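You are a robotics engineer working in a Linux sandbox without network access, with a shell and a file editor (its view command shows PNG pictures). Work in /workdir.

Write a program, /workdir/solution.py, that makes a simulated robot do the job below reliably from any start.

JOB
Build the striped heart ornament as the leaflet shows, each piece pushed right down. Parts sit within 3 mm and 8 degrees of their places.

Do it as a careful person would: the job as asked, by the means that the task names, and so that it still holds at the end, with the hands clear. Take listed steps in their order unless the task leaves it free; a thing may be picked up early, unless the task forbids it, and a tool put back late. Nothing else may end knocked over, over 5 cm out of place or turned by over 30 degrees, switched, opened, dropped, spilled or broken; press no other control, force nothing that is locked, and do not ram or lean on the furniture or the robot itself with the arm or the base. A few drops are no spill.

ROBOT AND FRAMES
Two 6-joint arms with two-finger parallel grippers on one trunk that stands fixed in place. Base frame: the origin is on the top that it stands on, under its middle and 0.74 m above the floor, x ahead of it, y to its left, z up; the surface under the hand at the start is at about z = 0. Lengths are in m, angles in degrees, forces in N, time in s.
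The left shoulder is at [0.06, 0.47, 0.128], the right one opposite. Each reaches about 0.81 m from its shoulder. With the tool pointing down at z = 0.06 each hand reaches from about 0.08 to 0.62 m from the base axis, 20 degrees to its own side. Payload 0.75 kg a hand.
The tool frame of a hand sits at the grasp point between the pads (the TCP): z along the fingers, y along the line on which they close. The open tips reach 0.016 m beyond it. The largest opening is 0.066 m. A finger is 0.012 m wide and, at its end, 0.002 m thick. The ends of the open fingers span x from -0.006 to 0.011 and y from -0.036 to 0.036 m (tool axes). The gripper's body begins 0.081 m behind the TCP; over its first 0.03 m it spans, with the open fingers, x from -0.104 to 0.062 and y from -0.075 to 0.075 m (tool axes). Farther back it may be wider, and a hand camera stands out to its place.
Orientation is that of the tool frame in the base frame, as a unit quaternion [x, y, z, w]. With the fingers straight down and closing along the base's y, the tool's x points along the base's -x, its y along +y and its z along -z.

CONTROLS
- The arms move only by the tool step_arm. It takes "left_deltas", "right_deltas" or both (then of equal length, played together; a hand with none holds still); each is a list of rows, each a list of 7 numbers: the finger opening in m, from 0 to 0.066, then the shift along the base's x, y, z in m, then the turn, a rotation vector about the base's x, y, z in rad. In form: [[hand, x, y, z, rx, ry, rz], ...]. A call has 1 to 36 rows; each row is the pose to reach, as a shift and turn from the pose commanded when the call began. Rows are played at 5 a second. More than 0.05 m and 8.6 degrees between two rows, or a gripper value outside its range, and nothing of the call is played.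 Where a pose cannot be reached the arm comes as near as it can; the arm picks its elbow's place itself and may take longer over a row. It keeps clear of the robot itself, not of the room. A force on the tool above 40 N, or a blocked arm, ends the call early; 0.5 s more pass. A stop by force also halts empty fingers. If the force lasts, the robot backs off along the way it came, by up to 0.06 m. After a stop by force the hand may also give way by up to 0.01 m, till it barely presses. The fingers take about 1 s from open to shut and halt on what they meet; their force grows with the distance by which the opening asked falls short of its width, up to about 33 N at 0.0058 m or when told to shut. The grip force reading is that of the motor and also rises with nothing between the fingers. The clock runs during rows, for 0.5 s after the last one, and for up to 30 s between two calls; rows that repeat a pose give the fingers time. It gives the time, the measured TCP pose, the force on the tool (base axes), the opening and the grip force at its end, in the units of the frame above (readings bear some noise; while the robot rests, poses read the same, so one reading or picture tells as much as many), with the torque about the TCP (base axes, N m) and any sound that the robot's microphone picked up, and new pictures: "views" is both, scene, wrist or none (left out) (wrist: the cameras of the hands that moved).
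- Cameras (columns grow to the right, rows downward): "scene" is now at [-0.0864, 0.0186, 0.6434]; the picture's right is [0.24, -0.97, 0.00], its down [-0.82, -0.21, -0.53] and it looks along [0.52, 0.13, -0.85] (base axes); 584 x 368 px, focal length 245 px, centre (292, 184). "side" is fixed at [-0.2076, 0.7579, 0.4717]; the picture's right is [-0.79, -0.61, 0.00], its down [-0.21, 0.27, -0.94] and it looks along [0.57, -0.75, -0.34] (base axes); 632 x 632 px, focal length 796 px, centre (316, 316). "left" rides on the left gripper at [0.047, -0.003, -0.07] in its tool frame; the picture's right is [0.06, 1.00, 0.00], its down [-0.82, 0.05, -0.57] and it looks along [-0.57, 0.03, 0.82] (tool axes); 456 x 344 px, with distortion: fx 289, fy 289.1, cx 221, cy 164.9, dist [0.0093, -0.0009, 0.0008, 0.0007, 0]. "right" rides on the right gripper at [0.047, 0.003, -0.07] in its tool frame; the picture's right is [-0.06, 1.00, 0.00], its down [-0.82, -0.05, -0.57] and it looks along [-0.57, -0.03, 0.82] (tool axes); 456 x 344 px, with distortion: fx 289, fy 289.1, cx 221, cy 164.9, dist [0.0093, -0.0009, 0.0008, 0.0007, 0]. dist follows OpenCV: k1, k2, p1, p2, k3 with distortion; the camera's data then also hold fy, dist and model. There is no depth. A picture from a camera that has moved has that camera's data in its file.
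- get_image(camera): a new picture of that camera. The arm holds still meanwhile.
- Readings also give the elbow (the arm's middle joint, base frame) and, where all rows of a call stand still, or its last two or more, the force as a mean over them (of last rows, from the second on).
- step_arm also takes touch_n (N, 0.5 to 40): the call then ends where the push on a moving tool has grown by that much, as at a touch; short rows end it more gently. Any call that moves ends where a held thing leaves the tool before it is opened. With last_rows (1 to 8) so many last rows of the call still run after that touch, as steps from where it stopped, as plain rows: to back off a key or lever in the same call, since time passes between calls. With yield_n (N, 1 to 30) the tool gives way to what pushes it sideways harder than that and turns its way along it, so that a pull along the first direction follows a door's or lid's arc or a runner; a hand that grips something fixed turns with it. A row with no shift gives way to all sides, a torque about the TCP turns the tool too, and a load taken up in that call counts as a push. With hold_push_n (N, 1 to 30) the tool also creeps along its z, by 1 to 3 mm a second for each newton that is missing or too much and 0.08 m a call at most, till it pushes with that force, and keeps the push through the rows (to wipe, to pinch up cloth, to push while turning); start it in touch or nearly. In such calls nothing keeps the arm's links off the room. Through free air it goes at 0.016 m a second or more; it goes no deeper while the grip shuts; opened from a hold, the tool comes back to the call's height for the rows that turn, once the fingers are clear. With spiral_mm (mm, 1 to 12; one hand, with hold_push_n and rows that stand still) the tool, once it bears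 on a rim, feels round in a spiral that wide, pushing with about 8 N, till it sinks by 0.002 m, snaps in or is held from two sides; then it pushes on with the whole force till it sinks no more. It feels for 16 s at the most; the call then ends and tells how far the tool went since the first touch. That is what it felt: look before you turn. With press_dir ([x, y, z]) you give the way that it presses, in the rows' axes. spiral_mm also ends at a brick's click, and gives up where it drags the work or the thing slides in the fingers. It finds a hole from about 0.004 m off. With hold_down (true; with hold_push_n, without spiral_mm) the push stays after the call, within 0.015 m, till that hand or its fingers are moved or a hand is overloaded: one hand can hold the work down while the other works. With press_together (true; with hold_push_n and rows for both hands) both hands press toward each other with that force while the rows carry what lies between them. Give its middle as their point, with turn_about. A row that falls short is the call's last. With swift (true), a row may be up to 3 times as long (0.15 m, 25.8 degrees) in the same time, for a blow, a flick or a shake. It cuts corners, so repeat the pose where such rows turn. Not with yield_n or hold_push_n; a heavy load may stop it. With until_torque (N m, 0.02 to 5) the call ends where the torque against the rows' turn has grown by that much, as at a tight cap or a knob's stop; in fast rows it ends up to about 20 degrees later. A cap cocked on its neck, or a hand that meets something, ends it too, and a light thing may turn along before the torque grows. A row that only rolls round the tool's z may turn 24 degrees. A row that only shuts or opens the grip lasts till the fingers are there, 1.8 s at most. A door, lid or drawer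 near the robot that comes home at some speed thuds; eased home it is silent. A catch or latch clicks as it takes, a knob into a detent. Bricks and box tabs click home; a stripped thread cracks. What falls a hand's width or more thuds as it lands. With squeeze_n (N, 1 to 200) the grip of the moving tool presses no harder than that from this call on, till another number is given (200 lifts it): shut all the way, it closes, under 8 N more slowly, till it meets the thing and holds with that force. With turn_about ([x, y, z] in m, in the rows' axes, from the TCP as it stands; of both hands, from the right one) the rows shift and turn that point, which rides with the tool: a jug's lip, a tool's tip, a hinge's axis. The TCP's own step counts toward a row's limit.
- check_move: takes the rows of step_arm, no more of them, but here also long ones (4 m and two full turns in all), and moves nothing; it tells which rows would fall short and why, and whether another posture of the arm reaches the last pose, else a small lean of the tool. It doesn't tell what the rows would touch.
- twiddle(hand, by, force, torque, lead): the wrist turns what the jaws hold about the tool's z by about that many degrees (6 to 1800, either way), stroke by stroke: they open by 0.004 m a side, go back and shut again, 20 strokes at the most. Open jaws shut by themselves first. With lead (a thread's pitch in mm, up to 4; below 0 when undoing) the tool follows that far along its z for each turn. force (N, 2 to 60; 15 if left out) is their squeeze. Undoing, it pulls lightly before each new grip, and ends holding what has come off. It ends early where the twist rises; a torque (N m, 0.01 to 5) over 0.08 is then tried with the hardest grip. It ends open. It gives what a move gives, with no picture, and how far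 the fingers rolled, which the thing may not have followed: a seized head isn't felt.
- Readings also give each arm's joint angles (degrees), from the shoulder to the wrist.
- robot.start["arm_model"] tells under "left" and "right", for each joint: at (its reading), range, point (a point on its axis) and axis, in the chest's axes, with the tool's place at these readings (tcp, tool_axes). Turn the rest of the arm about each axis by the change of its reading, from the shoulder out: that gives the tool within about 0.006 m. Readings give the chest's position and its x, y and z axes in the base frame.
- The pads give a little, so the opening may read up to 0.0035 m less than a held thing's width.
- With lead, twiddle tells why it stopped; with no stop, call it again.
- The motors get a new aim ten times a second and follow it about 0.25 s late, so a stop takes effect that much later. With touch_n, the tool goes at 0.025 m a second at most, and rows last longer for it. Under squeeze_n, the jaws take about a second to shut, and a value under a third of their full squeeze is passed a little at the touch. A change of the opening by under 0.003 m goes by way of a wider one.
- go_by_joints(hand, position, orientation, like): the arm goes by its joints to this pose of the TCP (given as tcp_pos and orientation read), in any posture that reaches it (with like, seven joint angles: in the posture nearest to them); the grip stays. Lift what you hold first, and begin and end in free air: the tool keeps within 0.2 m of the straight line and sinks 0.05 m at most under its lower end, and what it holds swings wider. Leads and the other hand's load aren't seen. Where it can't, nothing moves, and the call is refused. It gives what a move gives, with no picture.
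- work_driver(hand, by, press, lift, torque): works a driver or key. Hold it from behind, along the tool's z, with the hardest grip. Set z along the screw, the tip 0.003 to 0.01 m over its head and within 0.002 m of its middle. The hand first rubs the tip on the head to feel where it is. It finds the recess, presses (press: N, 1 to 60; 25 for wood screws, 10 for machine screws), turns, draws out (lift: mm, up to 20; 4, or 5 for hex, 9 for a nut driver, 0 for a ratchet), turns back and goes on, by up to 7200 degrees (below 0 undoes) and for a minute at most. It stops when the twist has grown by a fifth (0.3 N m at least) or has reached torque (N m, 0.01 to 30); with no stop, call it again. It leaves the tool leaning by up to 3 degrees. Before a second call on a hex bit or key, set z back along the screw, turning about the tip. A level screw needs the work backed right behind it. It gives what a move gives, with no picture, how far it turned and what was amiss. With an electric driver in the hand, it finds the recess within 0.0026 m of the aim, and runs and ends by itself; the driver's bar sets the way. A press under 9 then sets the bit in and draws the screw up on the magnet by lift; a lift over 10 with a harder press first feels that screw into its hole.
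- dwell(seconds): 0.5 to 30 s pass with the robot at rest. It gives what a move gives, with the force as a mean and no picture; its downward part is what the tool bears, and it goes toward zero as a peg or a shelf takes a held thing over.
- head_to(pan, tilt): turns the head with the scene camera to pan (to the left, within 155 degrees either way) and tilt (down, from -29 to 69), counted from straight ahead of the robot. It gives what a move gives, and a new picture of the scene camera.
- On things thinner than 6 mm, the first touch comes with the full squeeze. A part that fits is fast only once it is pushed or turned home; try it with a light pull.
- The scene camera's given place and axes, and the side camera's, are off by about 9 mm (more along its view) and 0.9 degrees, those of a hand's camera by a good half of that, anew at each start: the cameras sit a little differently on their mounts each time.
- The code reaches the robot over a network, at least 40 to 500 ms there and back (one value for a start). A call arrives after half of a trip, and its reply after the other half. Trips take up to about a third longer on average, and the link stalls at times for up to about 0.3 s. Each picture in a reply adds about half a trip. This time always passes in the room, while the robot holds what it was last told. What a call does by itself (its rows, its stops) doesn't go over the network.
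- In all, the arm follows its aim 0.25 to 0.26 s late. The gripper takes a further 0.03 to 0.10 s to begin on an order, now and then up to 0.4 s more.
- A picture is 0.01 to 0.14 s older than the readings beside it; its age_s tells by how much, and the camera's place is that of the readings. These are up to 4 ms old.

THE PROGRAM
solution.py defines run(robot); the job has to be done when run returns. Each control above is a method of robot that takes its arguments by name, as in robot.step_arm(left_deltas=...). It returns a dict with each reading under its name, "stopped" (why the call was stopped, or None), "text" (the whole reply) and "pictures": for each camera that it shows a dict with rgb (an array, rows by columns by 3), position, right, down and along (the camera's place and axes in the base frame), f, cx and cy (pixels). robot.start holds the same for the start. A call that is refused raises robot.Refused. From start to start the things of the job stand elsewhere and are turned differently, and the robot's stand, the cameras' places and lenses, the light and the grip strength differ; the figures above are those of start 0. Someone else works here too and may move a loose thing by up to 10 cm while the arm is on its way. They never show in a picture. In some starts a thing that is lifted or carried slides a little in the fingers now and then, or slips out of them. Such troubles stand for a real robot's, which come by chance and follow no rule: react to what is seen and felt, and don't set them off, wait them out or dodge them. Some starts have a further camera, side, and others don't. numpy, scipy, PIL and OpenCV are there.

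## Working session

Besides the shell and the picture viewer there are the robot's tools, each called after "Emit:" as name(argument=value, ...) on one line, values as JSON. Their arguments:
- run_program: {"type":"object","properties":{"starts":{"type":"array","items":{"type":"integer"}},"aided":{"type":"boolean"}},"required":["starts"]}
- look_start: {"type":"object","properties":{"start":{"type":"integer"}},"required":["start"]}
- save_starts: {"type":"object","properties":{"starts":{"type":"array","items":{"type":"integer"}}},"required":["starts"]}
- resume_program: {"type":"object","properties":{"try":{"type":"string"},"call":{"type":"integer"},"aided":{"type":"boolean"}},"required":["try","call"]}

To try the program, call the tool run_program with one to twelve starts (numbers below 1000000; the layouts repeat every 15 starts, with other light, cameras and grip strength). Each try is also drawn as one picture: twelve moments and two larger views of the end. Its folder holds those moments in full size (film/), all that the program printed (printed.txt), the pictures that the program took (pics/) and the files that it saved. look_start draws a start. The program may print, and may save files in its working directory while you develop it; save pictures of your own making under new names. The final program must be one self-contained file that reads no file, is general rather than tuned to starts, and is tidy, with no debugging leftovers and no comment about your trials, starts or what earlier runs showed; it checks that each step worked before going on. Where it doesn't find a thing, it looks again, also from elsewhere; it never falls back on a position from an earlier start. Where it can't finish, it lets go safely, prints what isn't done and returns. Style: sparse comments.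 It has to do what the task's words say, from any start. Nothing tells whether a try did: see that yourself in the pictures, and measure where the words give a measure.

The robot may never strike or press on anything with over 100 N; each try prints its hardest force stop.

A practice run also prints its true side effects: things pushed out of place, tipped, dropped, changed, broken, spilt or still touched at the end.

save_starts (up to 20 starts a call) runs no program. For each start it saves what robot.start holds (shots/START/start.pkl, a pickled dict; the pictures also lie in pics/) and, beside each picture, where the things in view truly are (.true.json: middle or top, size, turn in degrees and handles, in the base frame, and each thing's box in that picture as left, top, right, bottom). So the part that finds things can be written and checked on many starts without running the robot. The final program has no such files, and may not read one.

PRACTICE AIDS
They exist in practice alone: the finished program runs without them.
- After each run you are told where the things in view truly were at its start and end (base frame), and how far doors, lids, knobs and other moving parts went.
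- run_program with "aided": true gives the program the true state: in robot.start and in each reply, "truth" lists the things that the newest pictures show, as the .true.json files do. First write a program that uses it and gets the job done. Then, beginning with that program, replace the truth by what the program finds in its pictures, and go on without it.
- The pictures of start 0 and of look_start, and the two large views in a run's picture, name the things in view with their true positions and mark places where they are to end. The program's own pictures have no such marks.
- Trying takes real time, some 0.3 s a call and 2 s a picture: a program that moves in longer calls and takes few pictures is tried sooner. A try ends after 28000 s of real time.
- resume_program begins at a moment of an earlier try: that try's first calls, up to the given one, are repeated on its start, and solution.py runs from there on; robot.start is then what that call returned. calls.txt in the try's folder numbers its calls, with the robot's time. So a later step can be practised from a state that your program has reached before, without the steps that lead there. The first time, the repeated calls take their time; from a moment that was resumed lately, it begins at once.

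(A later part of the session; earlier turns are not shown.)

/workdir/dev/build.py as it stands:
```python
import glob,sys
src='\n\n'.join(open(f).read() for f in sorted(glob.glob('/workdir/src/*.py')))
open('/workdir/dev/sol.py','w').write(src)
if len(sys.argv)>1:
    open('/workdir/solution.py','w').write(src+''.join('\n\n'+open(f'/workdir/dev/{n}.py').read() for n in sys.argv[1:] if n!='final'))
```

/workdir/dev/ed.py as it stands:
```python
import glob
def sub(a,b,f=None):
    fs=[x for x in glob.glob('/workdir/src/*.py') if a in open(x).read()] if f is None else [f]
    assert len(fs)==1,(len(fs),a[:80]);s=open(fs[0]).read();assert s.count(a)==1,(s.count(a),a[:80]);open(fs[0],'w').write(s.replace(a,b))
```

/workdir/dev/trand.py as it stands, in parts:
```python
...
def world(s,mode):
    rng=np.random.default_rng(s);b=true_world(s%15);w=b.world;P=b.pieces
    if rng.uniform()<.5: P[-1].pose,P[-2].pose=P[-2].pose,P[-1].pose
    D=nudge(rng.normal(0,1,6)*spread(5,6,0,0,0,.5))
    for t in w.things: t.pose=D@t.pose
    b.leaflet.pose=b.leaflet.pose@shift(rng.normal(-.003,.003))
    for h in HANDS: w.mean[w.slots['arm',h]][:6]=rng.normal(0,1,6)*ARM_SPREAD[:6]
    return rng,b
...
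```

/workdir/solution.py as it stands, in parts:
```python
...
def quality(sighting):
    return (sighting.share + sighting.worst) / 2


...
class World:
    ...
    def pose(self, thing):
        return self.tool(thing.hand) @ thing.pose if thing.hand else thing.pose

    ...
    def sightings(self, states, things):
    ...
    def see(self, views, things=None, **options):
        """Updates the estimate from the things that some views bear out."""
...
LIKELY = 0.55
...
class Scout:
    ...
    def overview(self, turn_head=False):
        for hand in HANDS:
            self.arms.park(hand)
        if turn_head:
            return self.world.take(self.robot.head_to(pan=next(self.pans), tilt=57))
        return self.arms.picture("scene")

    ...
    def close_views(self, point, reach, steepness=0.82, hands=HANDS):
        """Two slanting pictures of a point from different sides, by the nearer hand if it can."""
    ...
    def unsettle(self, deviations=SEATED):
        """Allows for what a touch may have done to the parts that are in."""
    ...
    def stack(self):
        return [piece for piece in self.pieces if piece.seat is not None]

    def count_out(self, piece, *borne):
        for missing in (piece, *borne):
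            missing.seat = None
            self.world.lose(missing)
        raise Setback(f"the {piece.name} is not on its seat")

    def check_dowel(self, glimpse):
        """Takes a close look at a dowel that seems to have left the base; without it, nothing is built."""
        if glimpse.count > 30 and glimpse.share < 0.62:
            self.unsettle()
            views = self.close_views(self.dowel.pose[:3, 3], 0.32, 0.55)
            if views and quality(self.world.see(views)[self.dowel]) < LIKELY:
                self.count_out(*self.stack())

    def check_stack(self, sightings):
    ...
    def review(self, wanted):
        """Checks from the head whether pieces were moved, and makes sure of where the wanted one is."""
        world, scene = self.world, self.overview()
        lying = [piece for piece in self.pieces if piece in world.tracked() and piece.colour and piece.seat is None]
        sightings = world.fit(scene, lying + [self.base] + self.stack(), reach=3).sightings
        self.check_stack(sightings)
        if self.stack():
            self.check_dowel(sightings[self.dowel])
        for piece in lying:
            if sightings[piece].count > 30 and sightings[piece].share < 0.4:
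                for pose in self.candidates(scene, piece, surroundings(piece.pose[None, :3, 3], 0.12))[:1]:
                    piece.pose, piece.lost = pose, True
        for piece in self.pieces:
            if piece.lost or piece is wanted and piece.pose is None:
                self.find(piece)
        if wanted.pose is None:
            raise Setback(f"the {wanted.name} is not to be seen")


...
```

Emit:
resume_program(try="034_start105", call=197, aided=true)

```text
start 105: the program ran to its end; ended at 2480 s after 492 calls; force stops 0; side effects: none; picture: runs/036_start105/film.png
truly, at the start (base frame, m): square dowel middle [0.255, 0.18, 0.09], turned -90.0 degrees; wooden spool middle [0.085, -0.046, 0.017], turned 167.0 degrees; purple heart slat middle [0.427, -0.118, 0.021], turned 85.0 degrees; blue heart slat middle [0.446, 0.345, 0.021], turned -148.0 degrees; white heart slat middle [0.56, -0.259, 0.012], turned 152.0 degrees; teal heart slat middle [0.188, 0.229, 0.018], turned -75.0 degrees; pink heart slat middle [0.228, -0.293, 0.027], turned -15.0 degrees; red heart lobe middle [0.31, 0.256, 0.029], turned 155.0 degrees; red heart lobe middle [0.203, 0.062, 0.029], turned 61.0 degrees; cast oval base middle [0.31, 0.035, 0.025], turned -90.0 degrees; heart project board middle [0.35, 0.035, 0.015], turned -90.0 degrees; tea towel middle [0.357, -0.45, 0.021], its own corners [[0.47, -0.361, 0.014], [0.467, -0.447, 0.01], [0.261, -0.543, 0.001], [0.388, -0.409, 0.046]], 21% lying open; striped ornament leaflet middle [0.596, 0.035, 0.133], turned -90.0 degrees; thread spool middle [0.66, -0.515, 0.022], turned 90.0 degrees
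truly, at the end (base frame, m): square dowel middle [0.31, 0.035, 0.1], turned 0.0 degrees; wooden spool middle [0.31, 0.034, 0.058], turned 56.0 degrees; purple heart slat middle [0.31, 0.035, 0.086], turned 90.0 degrees; blue heart slat middle [0.31, 0.035, 0.109], turned -90.0 degrees; white heart slat middle [0.31, 0.035, 0.132], turned -90.0 degrees; teal heart slat middle [0.31, 0.035, 0.155], turned 90.0 degrees; pink heart slat middle [0.31, 0.034, 0.184], turned 90.0 degrees; red heart lobe middle [0.31, 0.077, 0.21], turned -89.0 degrees; red heart lobe middle [0.31, -0.008, 0.21], turned -91.0 degrees; tea towel middle [0.357, -0.45, 0.021], its own corners [[0.47, -0.361, 0.014], [0.467, -0.447, 0.01], [0.261, -0.543, 0.001], [0.388, -0.409, 0.046]], 21% lying open; blue sock middle [0.349, 0.495, 0.004], its own corners (two of the hem, then the upper outer ends) [[0.208, 0.532, 0.005], [0.341, 0.429, 0.005], [0.501, 0.502, 0.006], [0.474, 0.552, 0.007]], the middle of its top edge [0.321, 0.5, 0.001], 100% lying open; blue sock middle [0.349, 0.59, 0.004], its own corners (two of the hem, then the upper outer ends) [[0.208, 0.627, 0.005], [0.341, 0.524, 0.005], [0.501, 0.597, 0.006], [0.474, 0.647, 0.007]], the middle of its top edge [0.321, 0.595, 0.001], 100% lying open; art brush middle [0.633, 0.584, 0.126], turned -152.0 degrees; art brush middle [0.632, 0.602, 0.126], turned 160.0 degrees; art brush middle [0.643, 0.576, 0.125], turned -155.0 degrees; art brush middle [0.639, 0.611, 0.126], turned 128.0 degrees
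Setback: nothing bears the purple slat
Setback: nothing bears the purple slat
Setback: the spool is not on its seat
Setback: the dowel is not on its seat
Setback: the spool is not where it was
```

```bash
cd /workdir; grep "==\|SETBACK\|see S\|END" runs/036_start105/log.txt | cut -c1-110 | head -90
```

```text
0 == insert pu t=0
3 == enter pu t=13
14 == slide_home pu t=49
24 SETBACK nothing bears the purple slat
24 == recover t=88
24 == withdraw pu t=88
27 == set_down pu 0.042 t=100
36 == let_go pu 0.042 t=134
38 == review pu t=140
40   see S te196:70/62 ba403:99/98 sp153:41/40
40 == grasp pu left 40/[12.   0.   2.5] 0.042 t=146
51 == insert pu t=196
54 == enter pu t=217
65 == slide_home pu t=261
76 SETBACK nothing bears the purple slat
76 == recover t=310
76 == withdraw pu t=310
79 == set_down pu 0.042 t=323
80 SETBACK the spool is not on its seat
80 == recover t=330
80 == withdraw pu t=330
82 == set_down pu 0.042 t=336
92 == let_go pu 0.042 t=375
94 == review sp t=382
96   see S ba403:98/97 do110:58/56
98 SETBACK the dowel is not on its seat
98 == recover t=400
98 == review do t=400
100   see S ba405:98/97
100 == find do t=406
117 == find sp t=731
148 == grasp do right 60/[3.5 0.  0. ] 0.032 t=1414
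159 == insert do t=1453
162 == enter do t=1476
176 == slide_home do t=1523
180 == release do t=1541
180 == let_go do 0.032 t=1541
184 == review sp t=1552
184 == back_out right t=1552
188   see S ba403:98/95
188 == grasp sp left 25/[-4.  0. 12.] 0.052 t=1567
191 SETBACK the spool is not where it was
191 == recover t=1583
191 == back_out left t=1583
192 == review sp t=1586
194   see S ba403:98/97
194 == find sp t=1594
209 == push_down sp t=1939
209 == grasp sp left 56/[-4.  0. 12.] 0.052 t=1939
220 == release sp t=1978
220 == let_go sp 0.052 t=1978
222 == review pu t=1988
224   see S te196:68/61 ba403:100/99
224 == grasp pu left 40/[19.6  0.   2.5] 0.042 t=1996
235 == insert pu t=2032
238 == enter pu t=2048
254 == slide_home pu t=2116
263 == release pu t=2160
263 == let_go pu 0.042 t=2160
267 == review bl t=2175
269   see S te196:69/61 ba365:100/99 sp97:65/51
269 == grasp bl left 20/[0.  0.  2.5] 0.042 t=2183
278 == insert bl t=2216
281 == enter bl t=2234
291 == slide_home bl t=2270
300 == release bl t=2318
300 == let_go bl 0.042 t=2318
304 == review wh t=2332
306   see S te196:70/62 ba337:100/99 sp98:66/55 pu66:59/57
306 == grasp wh right 40/[12.   0.   2.5] 0.042 t=2340
314 == insert wh t=2374
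318 == enter wh t=2400
329 == slide_home wh t=2440
336 == release wh t=2477
336 == let_go wh 0.042 t=2477
340 == review te t=2491
342   see S ba336:99/98 sp97:65/53 pu66:65/64 bl98:66/47
342 == grasp te left 20/[0.  0.  2.5] 0.042 t=2500
351 == insert te t=2540
354 == enter te t=2562
364 == slide_home te t=2602
370 == release te t=2642
370 == let_go te 0.042 t=2642
374 == review pi t=2656
376   see S ba336:100/100 sp96:69/57 pu66:70/60
376 == grasp pi right 30/[0.  0.  2.5] 0.042 t=2665
386 == insert pi t=2706
390 == enter pi t=2734
404 == slide_home pi t=2809
408 == release pi t=2834
```

```bash
cd /workdir/dev; cat > e2.py <<'E'
from ed import sub
sub('''    def check_dowel(self, glimpse):
        """Takes a close look at a dowel that seems to have left the base; without it, nothing is built."""
        if glimpse.count > 30 and glimpse.share < 0.62:
            self.unsettle()
            views = self.close_views(self.dowel.pose[:3, 3], 0.32, 0.55)
            if views and quality(self.world.see(views)[self.dowel]) < LIKELY:
                self.count_out(*self.stack())
''','''    def check_dowel(self):
        """Takes a close look at whether the dowel is still in the base; without it, nothing is built."""
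        self.unsettle()
        views = self.close_views(self.dowel.pose[:3, 3], 0.32, 0.55) + self.overview()
        if quality(self.world.see(views)[self.dowel]) < LIKELY:
            self.count_out(*self.stack())
''')
sub('''        if self.stack():
            self.check_dowel(sightings[self.dowel])
''','''        if self.stack() and sightings[self.dowel].count > 30:
            if sightings[self.dowel].share < 0.62 or wanted.lifts > 1:
                self.check_dowel()
''')
E
python3 e2.py; python3 build.py final; awk '$1==98' ../runs/036_start105/log.txt | cut -c1-200; awk 'length>120' ../solution.py | wc -l; python3 -m pyflakes ../solution.py 2>&1 | head; python3 --version; head -20 ../solution.py; grep -n "open(\|imwrite\|pickle\|print(" ../solution.py
```

```text
98   see ll do263:32/23 | do[ 0.1 -2.2 99.5] lean[ 0.1 -1.6] yaw0.3 T[88  3 42] t109 y42 sp[-0.1 -1.2 58. ] lean[ 0.1 -1.6] yaw0.3 T[35  4 60] t76 y-32
98   see ll do263:33/25 | do[ 0.1 -2.2 99.5] lean[ 0.1 -1.6] yaw0.3 T[88  3 42] t109 y42 sp[-0.2 -1.2 58. ] lean[ 0.1 -1.6] yaw0.3 T[35  4 60] t76 y-32
98 SETBACK the dowel is not on its seat
98 == recover t=400
98 == review do t=400
0
python3.13: No module named pyflakes
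Python 3.13.15
"""Builds the striped heart ornament.

Wire models of the parts are fitted to every picture. One filter estimates the parts' poses
together with the errors of the arms and cameras, and all moves are planned in that estimate.
Poses are 4 x 4 matrices in metres, angles are in degrees, and shapes are drawn in millimetres.
"""
import heapq
import itertools
from collections import namedtuple
from functools import cached_property

import cv2
import numpy as np
from scipy.spatial import ConvexHull

MM = 0.001
DEG = np.pi / 180
HANDS = ("left", "right")
OTHER = {"left": "right", "right": "left"}
SIDE = {"left": 1, "right": -1}
2127:                print("Setback:", reason)
2150:        print("Not done:", fault)
2155:            print(f"The {hand} hand is not clear: {reason}")
```

Emit:
run_program(starts=[123,124,125,126,127,128,129,130])

```text
start 123: the program ran to its end; ended at 960 s after 421 calls; force stops 0; side effects: none; picture: runs/037_start123/film.png
truly, at the start (base frame, m): square dowel middle [0.255, 0.18, 0.09], turned -90.0 degrees; wooden spool middle [0.258, -0.225, 0.026], turned 163.0 degrees; purple heart slat middle [0.26, -0.295, 0.021], turned -66.0 degrees; blue heart slat middle [0.346, 0.182, 0.021], turned 23.0 degrees; white heart slat middle [0.399, -0.154, 0.021], turned 13.0 degrees; teal heart slat middle [0.41, 0.356, 0.021], turned -166.0 degrees; pink heart slat middle [0.221, 0.047, 0.027], turned 84.0 degrees; red heart lobe middle [0.253, 0.286, 0.029], turned 134.0 degrees; red heart lobe middle [0.422, -0.034, 0.029], turned -16.0 degrees; cast oval base middle [0.31, 0.035, 0.025], turned -90.0 degrees; heart project board middle [0.35, 0.035, 0.015], turned -90.0 degrees; striped ornament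 leaflet middle [0.596, 0.035, 0.133], turned -90.0 degrees; tea towel middle [0.357, -0.45, 0.021], its own corners [[0.471, -0.361, 0.014], [0.468, -0.447, 0.01], [0.261, -0.543, 0.001], [0.388, -0.409, 0.046]], 21% lying open
truly, at the end (base frame, m): square dowel middle [0.31, 0.035, 0.1], turned 0.0 degrees; wooden spool middle [0.311, 0.034, 0.058], turned -135.0 degrees; purple heart slat middle [0.31, 0.035, 0.086], turned 90.0 degrees; blue heart slat middle [0.31, 0.035, 0.109], turned 90.0 degrees; white heart slat middle [0.31, 0.035, 0.132], turned 90.0 degrees; teal heart slat middle [0.311, 0.035, 0.155], turned -90.0 degrees; pink heart slat middle [0.31, 0.035, 0.184], turned 90.0 degrees; red heart lobe middle [0.31, -0.007, 0.21], turned -90.0 degrees; red heart lobe middle [0.31, 0.078, 0.21], turned -90.0 degrees; tea towel middle [0.357, -0.45, 0.021], its own corners [[0.471, -0.361, 0.014], [0.468, -0.447, 0.01], [0.261, -0.543, 0.001], [0.388, -0.409, 0.046]], 21% lying open; blue sock middle [0.349, 0.495, 0.004], its own corners (two of the hem, then the upper outer ends) [[0.208, 0.533, 0.005], [0.341, 0.43, 0.005], [0.501, 0.502, 0.006], [0.474, 0.552, 0.007]], the middle of its top edge [0.32, 0.5, 0.001], 100% lying open; blue sock middle [0.349, 0.59, 0.004], its own corners (two of the hem, then the upper outer ends) [[0.208, 0.628, 0.005], [0.341, 0.525, 0.005], [0.501, 0.597, 0.006], [0.474, 0.647, 0.007]], the middle of its top edge [0.32, 0.595, 0.001], 100% lying open; art brush middle [0.632, 0.584, 0.126], turned -152.0 degrees; art brush middle [0.632, 0.602, 0.126], turned 160.0 degrees; art brush middle [0.643, 0.577, 0.125], turned -155.0 degrees; tall glass middle [0.652, 0.594, 0.075], turned 110.0 degrees
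Setback: the blue slat is not where it was

start 124: the program ran to its end; ended at 1059 s after 386 calls; force stops 0; side effects: none; picture: runs/037_start124/film.png
truly, at the start (base frame, m): square dowel middle [0.255, 0.18, 0.09], turned -90.0 degrees; wooden spool middle [0.44, 0.06, 0.026], turned 95.0 degrees; purple heart slat middle [0.217, -0.025, 0.021], turned -80.0 degrees; blue heart slat middle [0.333, 0.198, 0.021], turned 7.0 degrees; white heart slat middle [0.417, -0.171, 0.021], turned 40.0 degrees; teal heart slat middle [0.445, 0.31, 0.021], turned -156.0 degrees; pink heart slat middle [0.297, -0.307, 0.027], turned -16.0 degrees; red heart lobe middle [0.326, 0.338, 0.029], turned 84.0 degrees; red heart lobe middle [0.135, -0.133, 0.02], turned 37.0 degrees; cast oval base middle [0.31, 0.035, 0.025], turned -90.0 degrees; heart project board middle [0.35, 0.035, 0.015], turned -90.0 degrees; tea towel middle [0.357, -0.45, 0.021], its own corners [[0.47, -0.361, 0.014], [0.467, -0.447, 0.01], [0.261, -0.543, 0.001], [0.388, -0.409, 0.046]], 21% lying open; striped ornament leaflet middle [0.596, 0.035, 0.133], turned -90.0 degrees; thread spool middle [0.66, -0.515, 0.022], turned 90.0 degrees
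truly, at the end (base frame, m): square dowel middle [0.31, 0.035, 0.1], turned -89.0 degrees; wooden spool middle [0.31, 0.035, 0.058], turned 96.0 degrees; purple heart slat middle [0.31, 0.034, 0.086], turned -89.0 degrees; blue heart slat middle [0.31, 0.034, 0.109], turned 91.0 degrees; white heart slat middle [0.31, 0.034, 0.132], turned -89.0 degrees; teal heart slat middle [0.31, 0.035, 0.155], turned 91.0 degrees; pink heart slat middle [0.31, 0.035, 0.184], turned 91.0 degrees; red heart lobe middle [0.31, 0.077, 0.21], turned -89.0 degrees; red heart lobe middle [0.311, -0.007, 0.21], turned -89.0 degrees; tea towel middle [0.357, -0.45, 0.021], its own corners [[0.47, -0.361, 0.014], [0.467, -0.447, 0.01], [0.261, -0.543, 0.001], [0.388, -0.409, 0.046]], 21% lying open; blue sock middle [0.349, 0.495, 0.004], its own corners (two of the hem, then the upper outer ends) [[0.208, 0.532, 0.005], [0.341, 0.429, 0.005], [0.501, 0.502, 0.006], [0.474, 0.552, 0.007]], the middle of its top edge [0.321, 0.5, 0.001], 100% lying open; blue sock middle [0.349, 0.59, 0.004], its own corners (two of the hem, then the upper outer ends) [[0.208, 0.627, 0.005], [0.341, 0.524, 0.005], [0.501, 0.597, 0.006], [0.474, 0.647, 0.007]], the middle of its top edge [0.321, 0.595, 0.001], 100% lying open; art brush middle [0.633, 0.584, 0.126], turned -152.0 degrees; art brush middle [0.632, 0.602, 0.126], turned 160.0 degrees; art brush middle [0.643, 0.576, 0.125], turned -155.0 degrees
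Setback: the white slat has shifted
Setback: the white slat is not where it was
Setback: the white slat has shifted

start 125: the program ran to its end; ended at 880 s after 367 calls; force stops 0; side effects: none; picture: runs/037_start125/film.png
truly, at the start (base frame, m): square dowel middle [0.255, 0.18, 0.09], turned -90.0 degrees; wooden spool middle [0.458, -0.078, 0.026], turned 114.0 degrees; purple heart slat middle [0.367, -0.281, 0.021], turned 84.0 degrees; blue heart slat middle [0.351, 0.369, 0.021], turned -34.0 degrees; white heart slat middle [0.377, -0.192, 0.021], turned 0.0 degrees; teal heart slat middle [0.396, 0.263, 0.021], turned 173.0 degrees; pink heart slat middle [0.228, -0.243, 0.027], turned 92.0 degrees; red heart lobe middle [0.215, 0.247, 0.029], turned -37.0 degrees; red heart lobe middle [0.181, 0.126, 0.026], turned 153.0 degrees; cast oval base middle [0.31, 0.035, 0.025], turned -90.0 degrees; heart project board middle [0.35, 0.035, 0.015], turned -90.0 degrees; striped ornament leaflet middle [0.596, 0.035, 0.133], turned -90.0 degrees; tea towel middle [0.357, -0.45, 0.021], its own corners [[0.471, -0.361, 0.014], [0.468, -0.447, 0.01], [0.261, -0.543, 0.001], [0.388, -0.409, 0.046]], 21% lying open
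truly, at the end (base frame, m): square dowel middle [0.31, 0.035, 0.1], turned 90.0 degrees; wooden spool middle [0.31, 0.035, 0.058], turned 114.0 degrees; purple heart slat middle [0.31, 0.035, 0.086], turned -90.0 degrees; blue heart slat middle [0.31, 0.036, 0.109], turned 90.0 degrees; white heart slat middle [0.31, 0.036, 0.132], turned 90.0 degrees; teal heart slat middle [0.31, 0.036, 0.155], turned 90.0 degrees; pink heart slat middle [0.31, 0.036, 0.184], turned -89.0 degrees; red heart lobe middle [0.31, -0.007, 0.21], turned 90.0 degrees; red heart lobe middle [0.309, 0.078, 0.21], turned 90.0 degrees; tea towel middle [0.357, -0.45, 0.021], its own corners [[0.471, -0.361, 0.014], [0.468, -0.447, 0.01], [0.261, -0.543, 0.001], [0.388, -0.409, 0.046]], 21% lying open; blue sock middle [0.349, 0.495, 0.004], its own corners (two of the hem, then the upper outer ends) [[0.208, 0.533, 0.005], [0.341, 0.43, 0.005], [0.501, 0.502, 0.006], [0.474, 0.552, 0.007]], the middle of its top edge [0.32, 0.5, 0.001], 100% lying open; blue sock middle [0.349, 0.59, 0.004], its own corners (two of the hem, then the upper outer ends) [[0.208, 0.628, 0.005], [0.341, 0.525, 0.005], [0.501, 0.597, 0.006], [0.474, 0.647, 0.007]], the middle of its top edge [0.32, 0.595, 0.001], 100% lying open; art brush middle [0.632, 0.584, 0.126], turned -152.0 degrees; art brush middle [0.632, 0.602, 0.126], turned 160.0 degrees; art brush middle [0.643, 0.577, 0.125], turned -155.0 degrees; art brush middle [0.639, 0.611, 0.126], turned 128.0 degrees

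start 126: the program ran to its end; ended at 1271 s after 487 calls; force stops 0; side effects: none; picture: runs/037_start126/film.png
truly, at the start (base frame, m): square dowel middle [0.255, 0.18, 0.09], turned -90.0 degrees; wooden spool middle [0.337, 0.171, 0.026], turned -90.0 degrees; purple heart slat middle [0.256, -0.227, 0.021], turned -8.0 degrees; blue heart slat middle [0.394, 0.244, 0.021], turned 77.0 degrees; white heart slat middle [0.36, -0.086, 0.021], turned -178.0 degrees; teal heart slat middle [0.454, 0.165, 0.021], turned 80.0 degrees; pink heart slat middle [0.157, -0.147, 0.023], turned 8.0 degrees; red heart lobe middle [0.197, 0.32, 0.029], turned -166.0 degrees; red heart lobe middle [0.45, -0.159, 0.029], turned 127.0 degrees; cast oval base middle [0.31, 0.035, 0.025], turned -90.0 degrees; heart project board middle [0.35, 0.035, 0.015], turned -90.0 degrees; striped ornament leaflet middle [0.596, 0.035, 0.133], turned -90.0 degrees; tea towel middle [0.357, -0.45, 0.021], its own corners [[0.47, -0.361, 0.014], [0.467, -0.447, 0.01], [0.261, -0.543, 0.001], [0.388, -0.409, 0.046]], 21% lying open
truly, at the end (base frame, m): square dowel middle [0.31, 0.035, 0.1], turned 90.0 degrees; wooden spool middle [0.31, 0.035, 0.058], turned -67.0 degrees; purple heart slat middle [0.31, 0.035, 0.086], turned -90.0 degrees; blue heart slat middle [0.31, 0.035, 0.109], turned -90.0 degrees; white heart slat middle [0.31, 0.035, 0.132], turned 90.0 degrees; teal heart slat middle [0.31, 0.035, 0.155], turned -91.0 degrees; pink heart slat middle [0.31, 0.034, 0.184], turned -90.0 degrees; red heart lobe middle [0.311, -0.008, 0.21], turned -90.0 degrees; red heart lobe middle [0.31, 0.077, 0.21], turned 90.0 degrees; tea towel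 middle [0.357, -0.45, 0.021], its own corners [[0.47, -0.361, 0.014], [0.467, -0.447, 0.01], [0.261, -0.543, 0.001], [0.388, -0.409, 0.046]], 21% lying open; blue sock middle [0.349, 0.495, 0.004], its own corners (two of the hem, then the upper outer ends) [[0.208, 0.532, 0.005], [0.341, 0.429, 0.005], [0.501, 0.502, 0.006], [0.474, 0.552, 0.007]], the middle of its top edge [0.321, 0.5, 0.001], 100% lying open; blue sock middle [0.349, 0.59, 0.004], its own corners (two of the hem, then the upper outer ends) [[0.208, 0.627, 0.005], [0.341, 0.524, 0.005], [0.501, 0.597, 0.006], [0.474, 0.647, 0.007]], the middle of its top edge [0.321, 0.595, 0.001], 100% lying open; art brush middle [0.633, 0.584, 0.126], turned -152.0 degrees; art brush middle [0.632, 0.602, 0.126], turned 160.0 degrees; art brush middle [0.643, 0.576, 0.125], turned -155.0 degrees; art brush middle [0.639, 0.611, 0.126], turned 128.0 degrees

start 127: the program ran to its end; ended at 872 s after 369 calls; force stops 0; side effects: none; picture: runs/037_start127/film.png
truly, at the start (base frame, m): square dowel middle [0.255, 0.18, 0.09], turned -90.0 degrees; wooden spool middle [0.223, -0.06, 0.026], turned 86.0 degrees; purple heart slat middle [0.162, -0.126, 0.012], turned 9.0 degrees; blue heart slat middle [0.374, 0.188, 0.021], turned -28.0 degrees; white heart slat middle [0.403, -0.309, 0.021], turned -26.0 degrees; teal heart slat middle [0.13, 0.205, 0.012], turned -78.0 degrees; pink heart slat middle [0.33, -0.201, 0.027], turned 24.0 degrees; red heart lobe middle [0.433, 0.288, 0.029], turned -61.0 degrees; red heart lobe middle [0.445, -0.035, 0.029], turned 87.0 degrees; cast oval base middle [0.31, 0.035, 0.025], turned -90.0 degrees; heart project board middle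 [0.35, 0.035, 0.015], turned -90.0 degrees; striped ornament leaflet middle [0.596, 0.035, 0.133], turned -90.0 degrees; tea towel middle [0.357, -0.45, 0.021], its own corners [[0.47, -0.361, 0.014], [0.467, -0.447, 0.01], [0.261, -0.543, 0.001], [0.388, -0.409, 0.046]], 21% lying open
truly, at the end (base frame, m): square dowel middle [0.31, 0.035, 0.1], turned 0.0 degrees; wooden spool middle [0.31, 0.035, 0.058], turned 22.0 degrees; purple heart slat middle [0.31, 0.035, 0.086], turned -90.0 degrees; blue heart slat middle [0.31, 0.035, 0.109], turned -90.0 degrees; white heart slat middle [0.31, 0.035, 0.132], turned 90.0 degrees; teal heart slat middle [0.31, 0.035, 0.155], turned 90.0 degrees; pink heart slat middle [0.31, 0.035, 0.184], turned -90.0 degrees; red heart lobe middle [0.31, -0.008, 0.21], turned 90.0 degrees; red heart lobe middle [0.31, 0.077, 0.21], turned 90.0 degrees; tea towel middle [0.357, -0.45, 0.021], its own corners [[0.47, -0.361, 0.014], [0.467, -0.447, 0.01], [0.261, -0.543, 0.001], [0.388, -0.409, 0.046]], 21% lying open; blue sock middle [0.349, 0.495, 0.004], its own corners (two of the hem, then the upper outer ends) [[0.208, 0.532, 0.005], [0.341, 0.429, 0.005], [0.501, 0.502, 0.006], [0.474, 0.552, 0.007]], the middle of its top edge [0.321, 0.5, 0.001], 100% lying open; blue sock middle [0.349, 0.59, 0.004], its own corners (two of the hem, then the upper outer ends) [[0.208, 0.627, 0.005], [0.341, 0.524, 0.005], [0.501, 0.597, 0.006], [0.474, 0.647, 0.007]], the middle of its top edge [0.321, 0.595, 0.001], 100% lying open; art brush middle [0.633, 0.584, 0.126], turned -152.0 degrees; art brush middle [0.632, 0.602, 0.126], turned 160.0 degrees; art brush middle [0.643, 0.576, 0.125], turned -155.0 degrees; art brush middle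 [0.639, 0.611, 0.126], turned 128.0 degrees

start 128: the program ran to its end; ended at 981 s after 387 calls; force stops 0; side effects: none; picture: runs/037_start128/film.png
truly, at the start (base frame, m): square dowel middle [0.255, 0.18, 0.09], turned -90.0 degrees; wooden spool middle [0.306, 0.195, 0.026], turned 32.0 degrees; purple heart slat middle [0.437, -0.016, 0.021], turned 144.0 degrees; blue heart slat middle [0.273, 0.266, 0.021], turned 163.0 degrees; white heart slat middle [0.172, -0.082, 0.017], turned 62.0 degrees; teal heart slat middle [0.457, 0.345, 0.021], turned 119.0 degrees; pink heart slat middle [0.264, -0.249, 0.027], turned 178.0 degrees; red heart lobe middle [0.41, 0.124, 0.029], turned 114.0 degrees; red heart lobe middle [0.184, 0.172, 0.027], turned -154.0 degrees; cast oval base middle [0.31, 0.035, 0.025], turned -90.0 degrees; heart project board middle [0.35, 0.035, 0.015], turned -90.0 degrees; striped ornament leaflet middle [0.596, 0.035, 0.133], turned -90.0 degrees; tea towel middle [0.357, -0.45, 0.021], its own corners [[0.47, -0.361, 0.014], [0.467, -0.447, 0.01], [0.261, -0.543, 0.001], [0.388, -0.409, 0.046]], 21% lying open; blue sock middle [0.349, 0.495, 0.004], its own corners (two of the hem, then the upper outer ends) [[0.208, 0.532, 0.005], [0.341, 0.429, 0.005], [0.501, 0.502, 0.006], [0.474, 0.552, 0.007]], the middle of its top edge [0.321, 0.5, 0.001], 100% lying open
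truly, at the end (base frame, m): square dowel middle [0.31, 0.035, 0.1], turned 90.0 degrees; wooden spool middle [0.31, 0.035, 0.058], turned -152.0 degrees; purple heart slat middle [0.31, 0.035, 0.086], turned 90.0 degrees; blue heart slat middle [0.31, 0.035, 0.109], turned -90.0 degrees; white heart slat middle [0.31, 0.035, 0.132], turned -90.0 degrees; teal heart slat middle [0.31, 0.035, 0.155], turned 90.0 degrees; pink heart slat middle [0.31, 0.035, 0.184], turned 90.0 degrees; red heart lobe middle [0.31, -0.007, 0.21], turned 90.0 degrees; red heart lobe middle [0.31, 0.077, 0.21], turned 91.0 degrees; tea towel middle [0.357, -0.45, 0.021], its own corners [[0.47, -0.361, 0.014], [0.467, -0.447, 0.01], [0.261, -0.543, 0.001], [0.388, -0.409, 0.046]], 21% lying open; blue sock middle [0.349, 0.495, 0.004], its own corners (two of the hem, then the upper outer ends) [[0.208, 0.532, 0.005], [0.341, 0.429, 0.005], [0.501, 0.502, 0.006], [0.474, 0.552, 0.007]], the middle of its top edge [0.321, 0.5, 0.001], 100% lying open; blue sock middle [0.349, 0.59, 0.004], its own corners (two of the hem, then the upper outer ends) [[0.208, 0.627, 0.005], [0.341, 0.524, 0.005], [0.501, 0.597, 0.006], [0.474, 0.647, 0.007]], the middle of its top edge [0.321, 0.595, 0.001], 100% lying open; art brush middle [0.633, 0.584, 0.126], turned -152.0 degrees; art brush middle [0.632, 0.602, 0.126], turned 160.0 degrees; art brush middle [0.643, 0.576, 0.125], turned -155.0 degrees; tall glass middle [0.652, 0.594, 0.075], turned 110.0 degrees

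start 129: the program ran to its end; ended at 1101 s after 433 calls; force stops 0; side effects: none; picture: runs/037_start129/film.png
truly, at the start (base frame, m): square dowel middle [0.255, 0.18, 0.09], turned -90.0 degrees; wooden spool middle [0.452, 0.039, 0.026], turned -32.0 degrees; purple heart slat middle [0.443, -0.071, 0.021], turned 166.0 degrees; blue heart slat middle [0.344, 0.323, 0.021], turned 82.0 degrees; white heart slat middle [0.482, -0.254, 0.021], turned 8.0 degrees; teal heart slat middle [0.448, 0.172, 0.021], turned 110.0 degrees; pink heart slat middle [0.35, -0.166, 0.027], turned -77.0 degrees; red heart lobe middle [0.243, 0.312, 0.029], turned -17.0 degrees; red heart lobe middle [0.237, -0.214, 0.029], turned 97.0 degrees; cast oval base middle [0.31, 0.035, 0.025], turned -90.0 degrees; heart project board middle [0.35, 0.035, 0.015], turned -90.0 degrees; striped ornament leaflet middle [0.596, 0.035, 0.133], turned -90.0 degrees; tea towel middle [0.357, -0.45, 0.021], its own corners [[0.47, -0.361, 0.014], [0.467, -0.447, 0.01], [0.261, -0.543, 0.001], [0.388, -0.409, 0.046]], 21% lying open
truly, at the end (base frame, m): square dowel middle [0.31, 0.035, 0.1], turned 0.0 degrees; wooden spool middle [0.31, 0.035, 0.058], turned -160.0 degrees; purple heart slat middle [0.31, 0.035, 0.086], turned -90.0 degrees; blue heart slat middle [0.31, 0.035, 0.109], turned -90.0 degrees; white heart slat middle [0.31, 0.035, 0.132], turned 90.0 degrees; teal heart slat middle [0.311, 0.035, 0.155], turned 90.0 degrees; pink heart slat middle [0.31, 0.034, 0.184], turned -90.0 degrees; red heart lobe middle [0.31, 0.076, 0.21], turned 90.0 degrees; red heart lobe middle [0.31, -0.008, 0.21], turned -90.0 degrees; tea towel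 middle [0.357, -0.45, 0.021], its own corners [[0.47, -0.361, 0.014], [0.467, -0.447, 0.01], [0.261, -0.543, 0.001], [0.388, -0.409, 0.046]], 21% lying open; blue sock middle [0.349, 0.495, 0.004], its own corners (two of the hem, then the upper outer ends) [[0.208, 0.532, 0.005], [0.341, 0.429, 0.005], [0.501, 0.502, 0.006], [0.474, 0.552, 0.007]], the middle of its top edge [0.321, 0.5, 0.001], 100% lying open; blue sock middle [0.349, 0.59, 0.004], its own corners (two of the hem, then the upper outer ends) [[0.208, 0.627, 0.005], [0.341, 0.524, 0.005], [0.501, 0.597, 0.006], [0.474, 0.647, 0.007]], the middle of its top edge [0.321, 0.595, 0.001], 100% lying open; art brush middle [0.633, 0.584, 0.126], turned -152.0 degrees; art brush middle [0.632, 0.602, 0.126], turned 160.0 degrees; art brush middle [0.643, 0.576, 0.125], turned -155.0 degrees

start 130: the program ran to its end; ended at 1012 s after 435 calls; force stops 0; side effects: none; picture: runs/037_start130/film.png
truly, at the start (base frame, m): square dowel middle [0.255, 0.08, 0.09], turned -90.0 degrees; wooden spool middle [0.36, -0.208, 0.026], turned 60.0 degrees; purple heart slat middle [0.462, -0.286, 0.021], turned 80.0 degrees; blue heart slat middle [0.217, 0.153, 0.021], turned 37.0 degrees; white heart slat middle [0.167, -0.125, 0.011], turned -93.0 degrees; teal heart slat middle [0.448, 0.207, 0.021], turned 86.0 degrees; pink heart slat middle [0.332, -0.285, 0.027], turned -21.0 degrees; red heart lobe middle [0.298, 0.267, 0.029], turned -119.0 degrees; red heart lobe middle [0.446, -0.072, 0.029], turned -90.0 degrees; cast oval base middle [0.31, -0.065, 0.025], turned -90.0 degrees; heart project board middle [0.35, -0.065, 0.015], turned -90.0 degrees; striped ornament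 leaflet middle [0.596, -0.065, 0.133], turned -90.0 degrees; tea towel middle [0.357, -0.55, 0.021], its own corners [[0.471, -0.461, 0.014], [0.468, -0.547, 0.01], [0.261, -0.643, 0.001], [0.388, -0.509, 0.046]], 21% lying open
truly, at the end (base frame, m): square dowel middle [0.31, -0.065, 0.1], turned 179.0 degrees; wooden spool middle [0.31, -0.065, 0.058], turned 70.0 degrees; purple heart slat middle [0.31, -0.065, 0.086], turned 89.0 degrees; blue heart slat middle [0.31, -0.065, 0.109], turned 89.0 degrees; white heart slat middle [0.31, -0.065, 0.132], turned -91.0 degrees; teal heart slat middle [0.311, -0.065, 0.155], turned -90.0 degrees; pink heart slat middle [0.311, -0.064, 0.184], turned 90.0 degrees; red heart lobe middle [0.311, -0.022, 0.21], turned 90.0 degrees; red heart lobe middle [0.31, -0.106, 0.21], turned -90.0 degrees; tea towel middle [0.357, -0.55, 0.021], its own corners [[0.471, -0.461, 0.014], [0.468, -0.547, 0.01], [0.261, -0.643, 0.001], [0.388, -0.509, 0.046]], 21% lying open; blue sock middle [0.349, 0.49, 0.004], its own corners (two of the hem, then the upper outer ends) [[0.208, 0.528, 0.005], [0.341, 0.425, 0.005], [0.501, 0.497, 0.006], [0.474, 0.547, 0.007]], the middle of its top edge [0.32, 0.495, 0.001], 100% lying open; blue sock middle [0.349, 0.395, 0.004], its own corners (two of the hem, then the upper outer ends) [[0.208, 0.433, 0.005], [0.341, 0.33, 0.005], [0.501, 0.402, 0.006], [0.474, 0.452, 0.007]], the middle of its top edge [0.321, 0.4, 0.001], 100% lying open; art brush middle [0.632, 0.502, 0.126], turned 160.0 degrees; art brush middle [0.632, 0.484, 0.126], turned -152.0 degrees; art brush middle [0.639, 0.511, 0.126], turned 128.0 degrees; art brush middle [0.643, 0.477, 0.125], turned -155.0 degrees
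```

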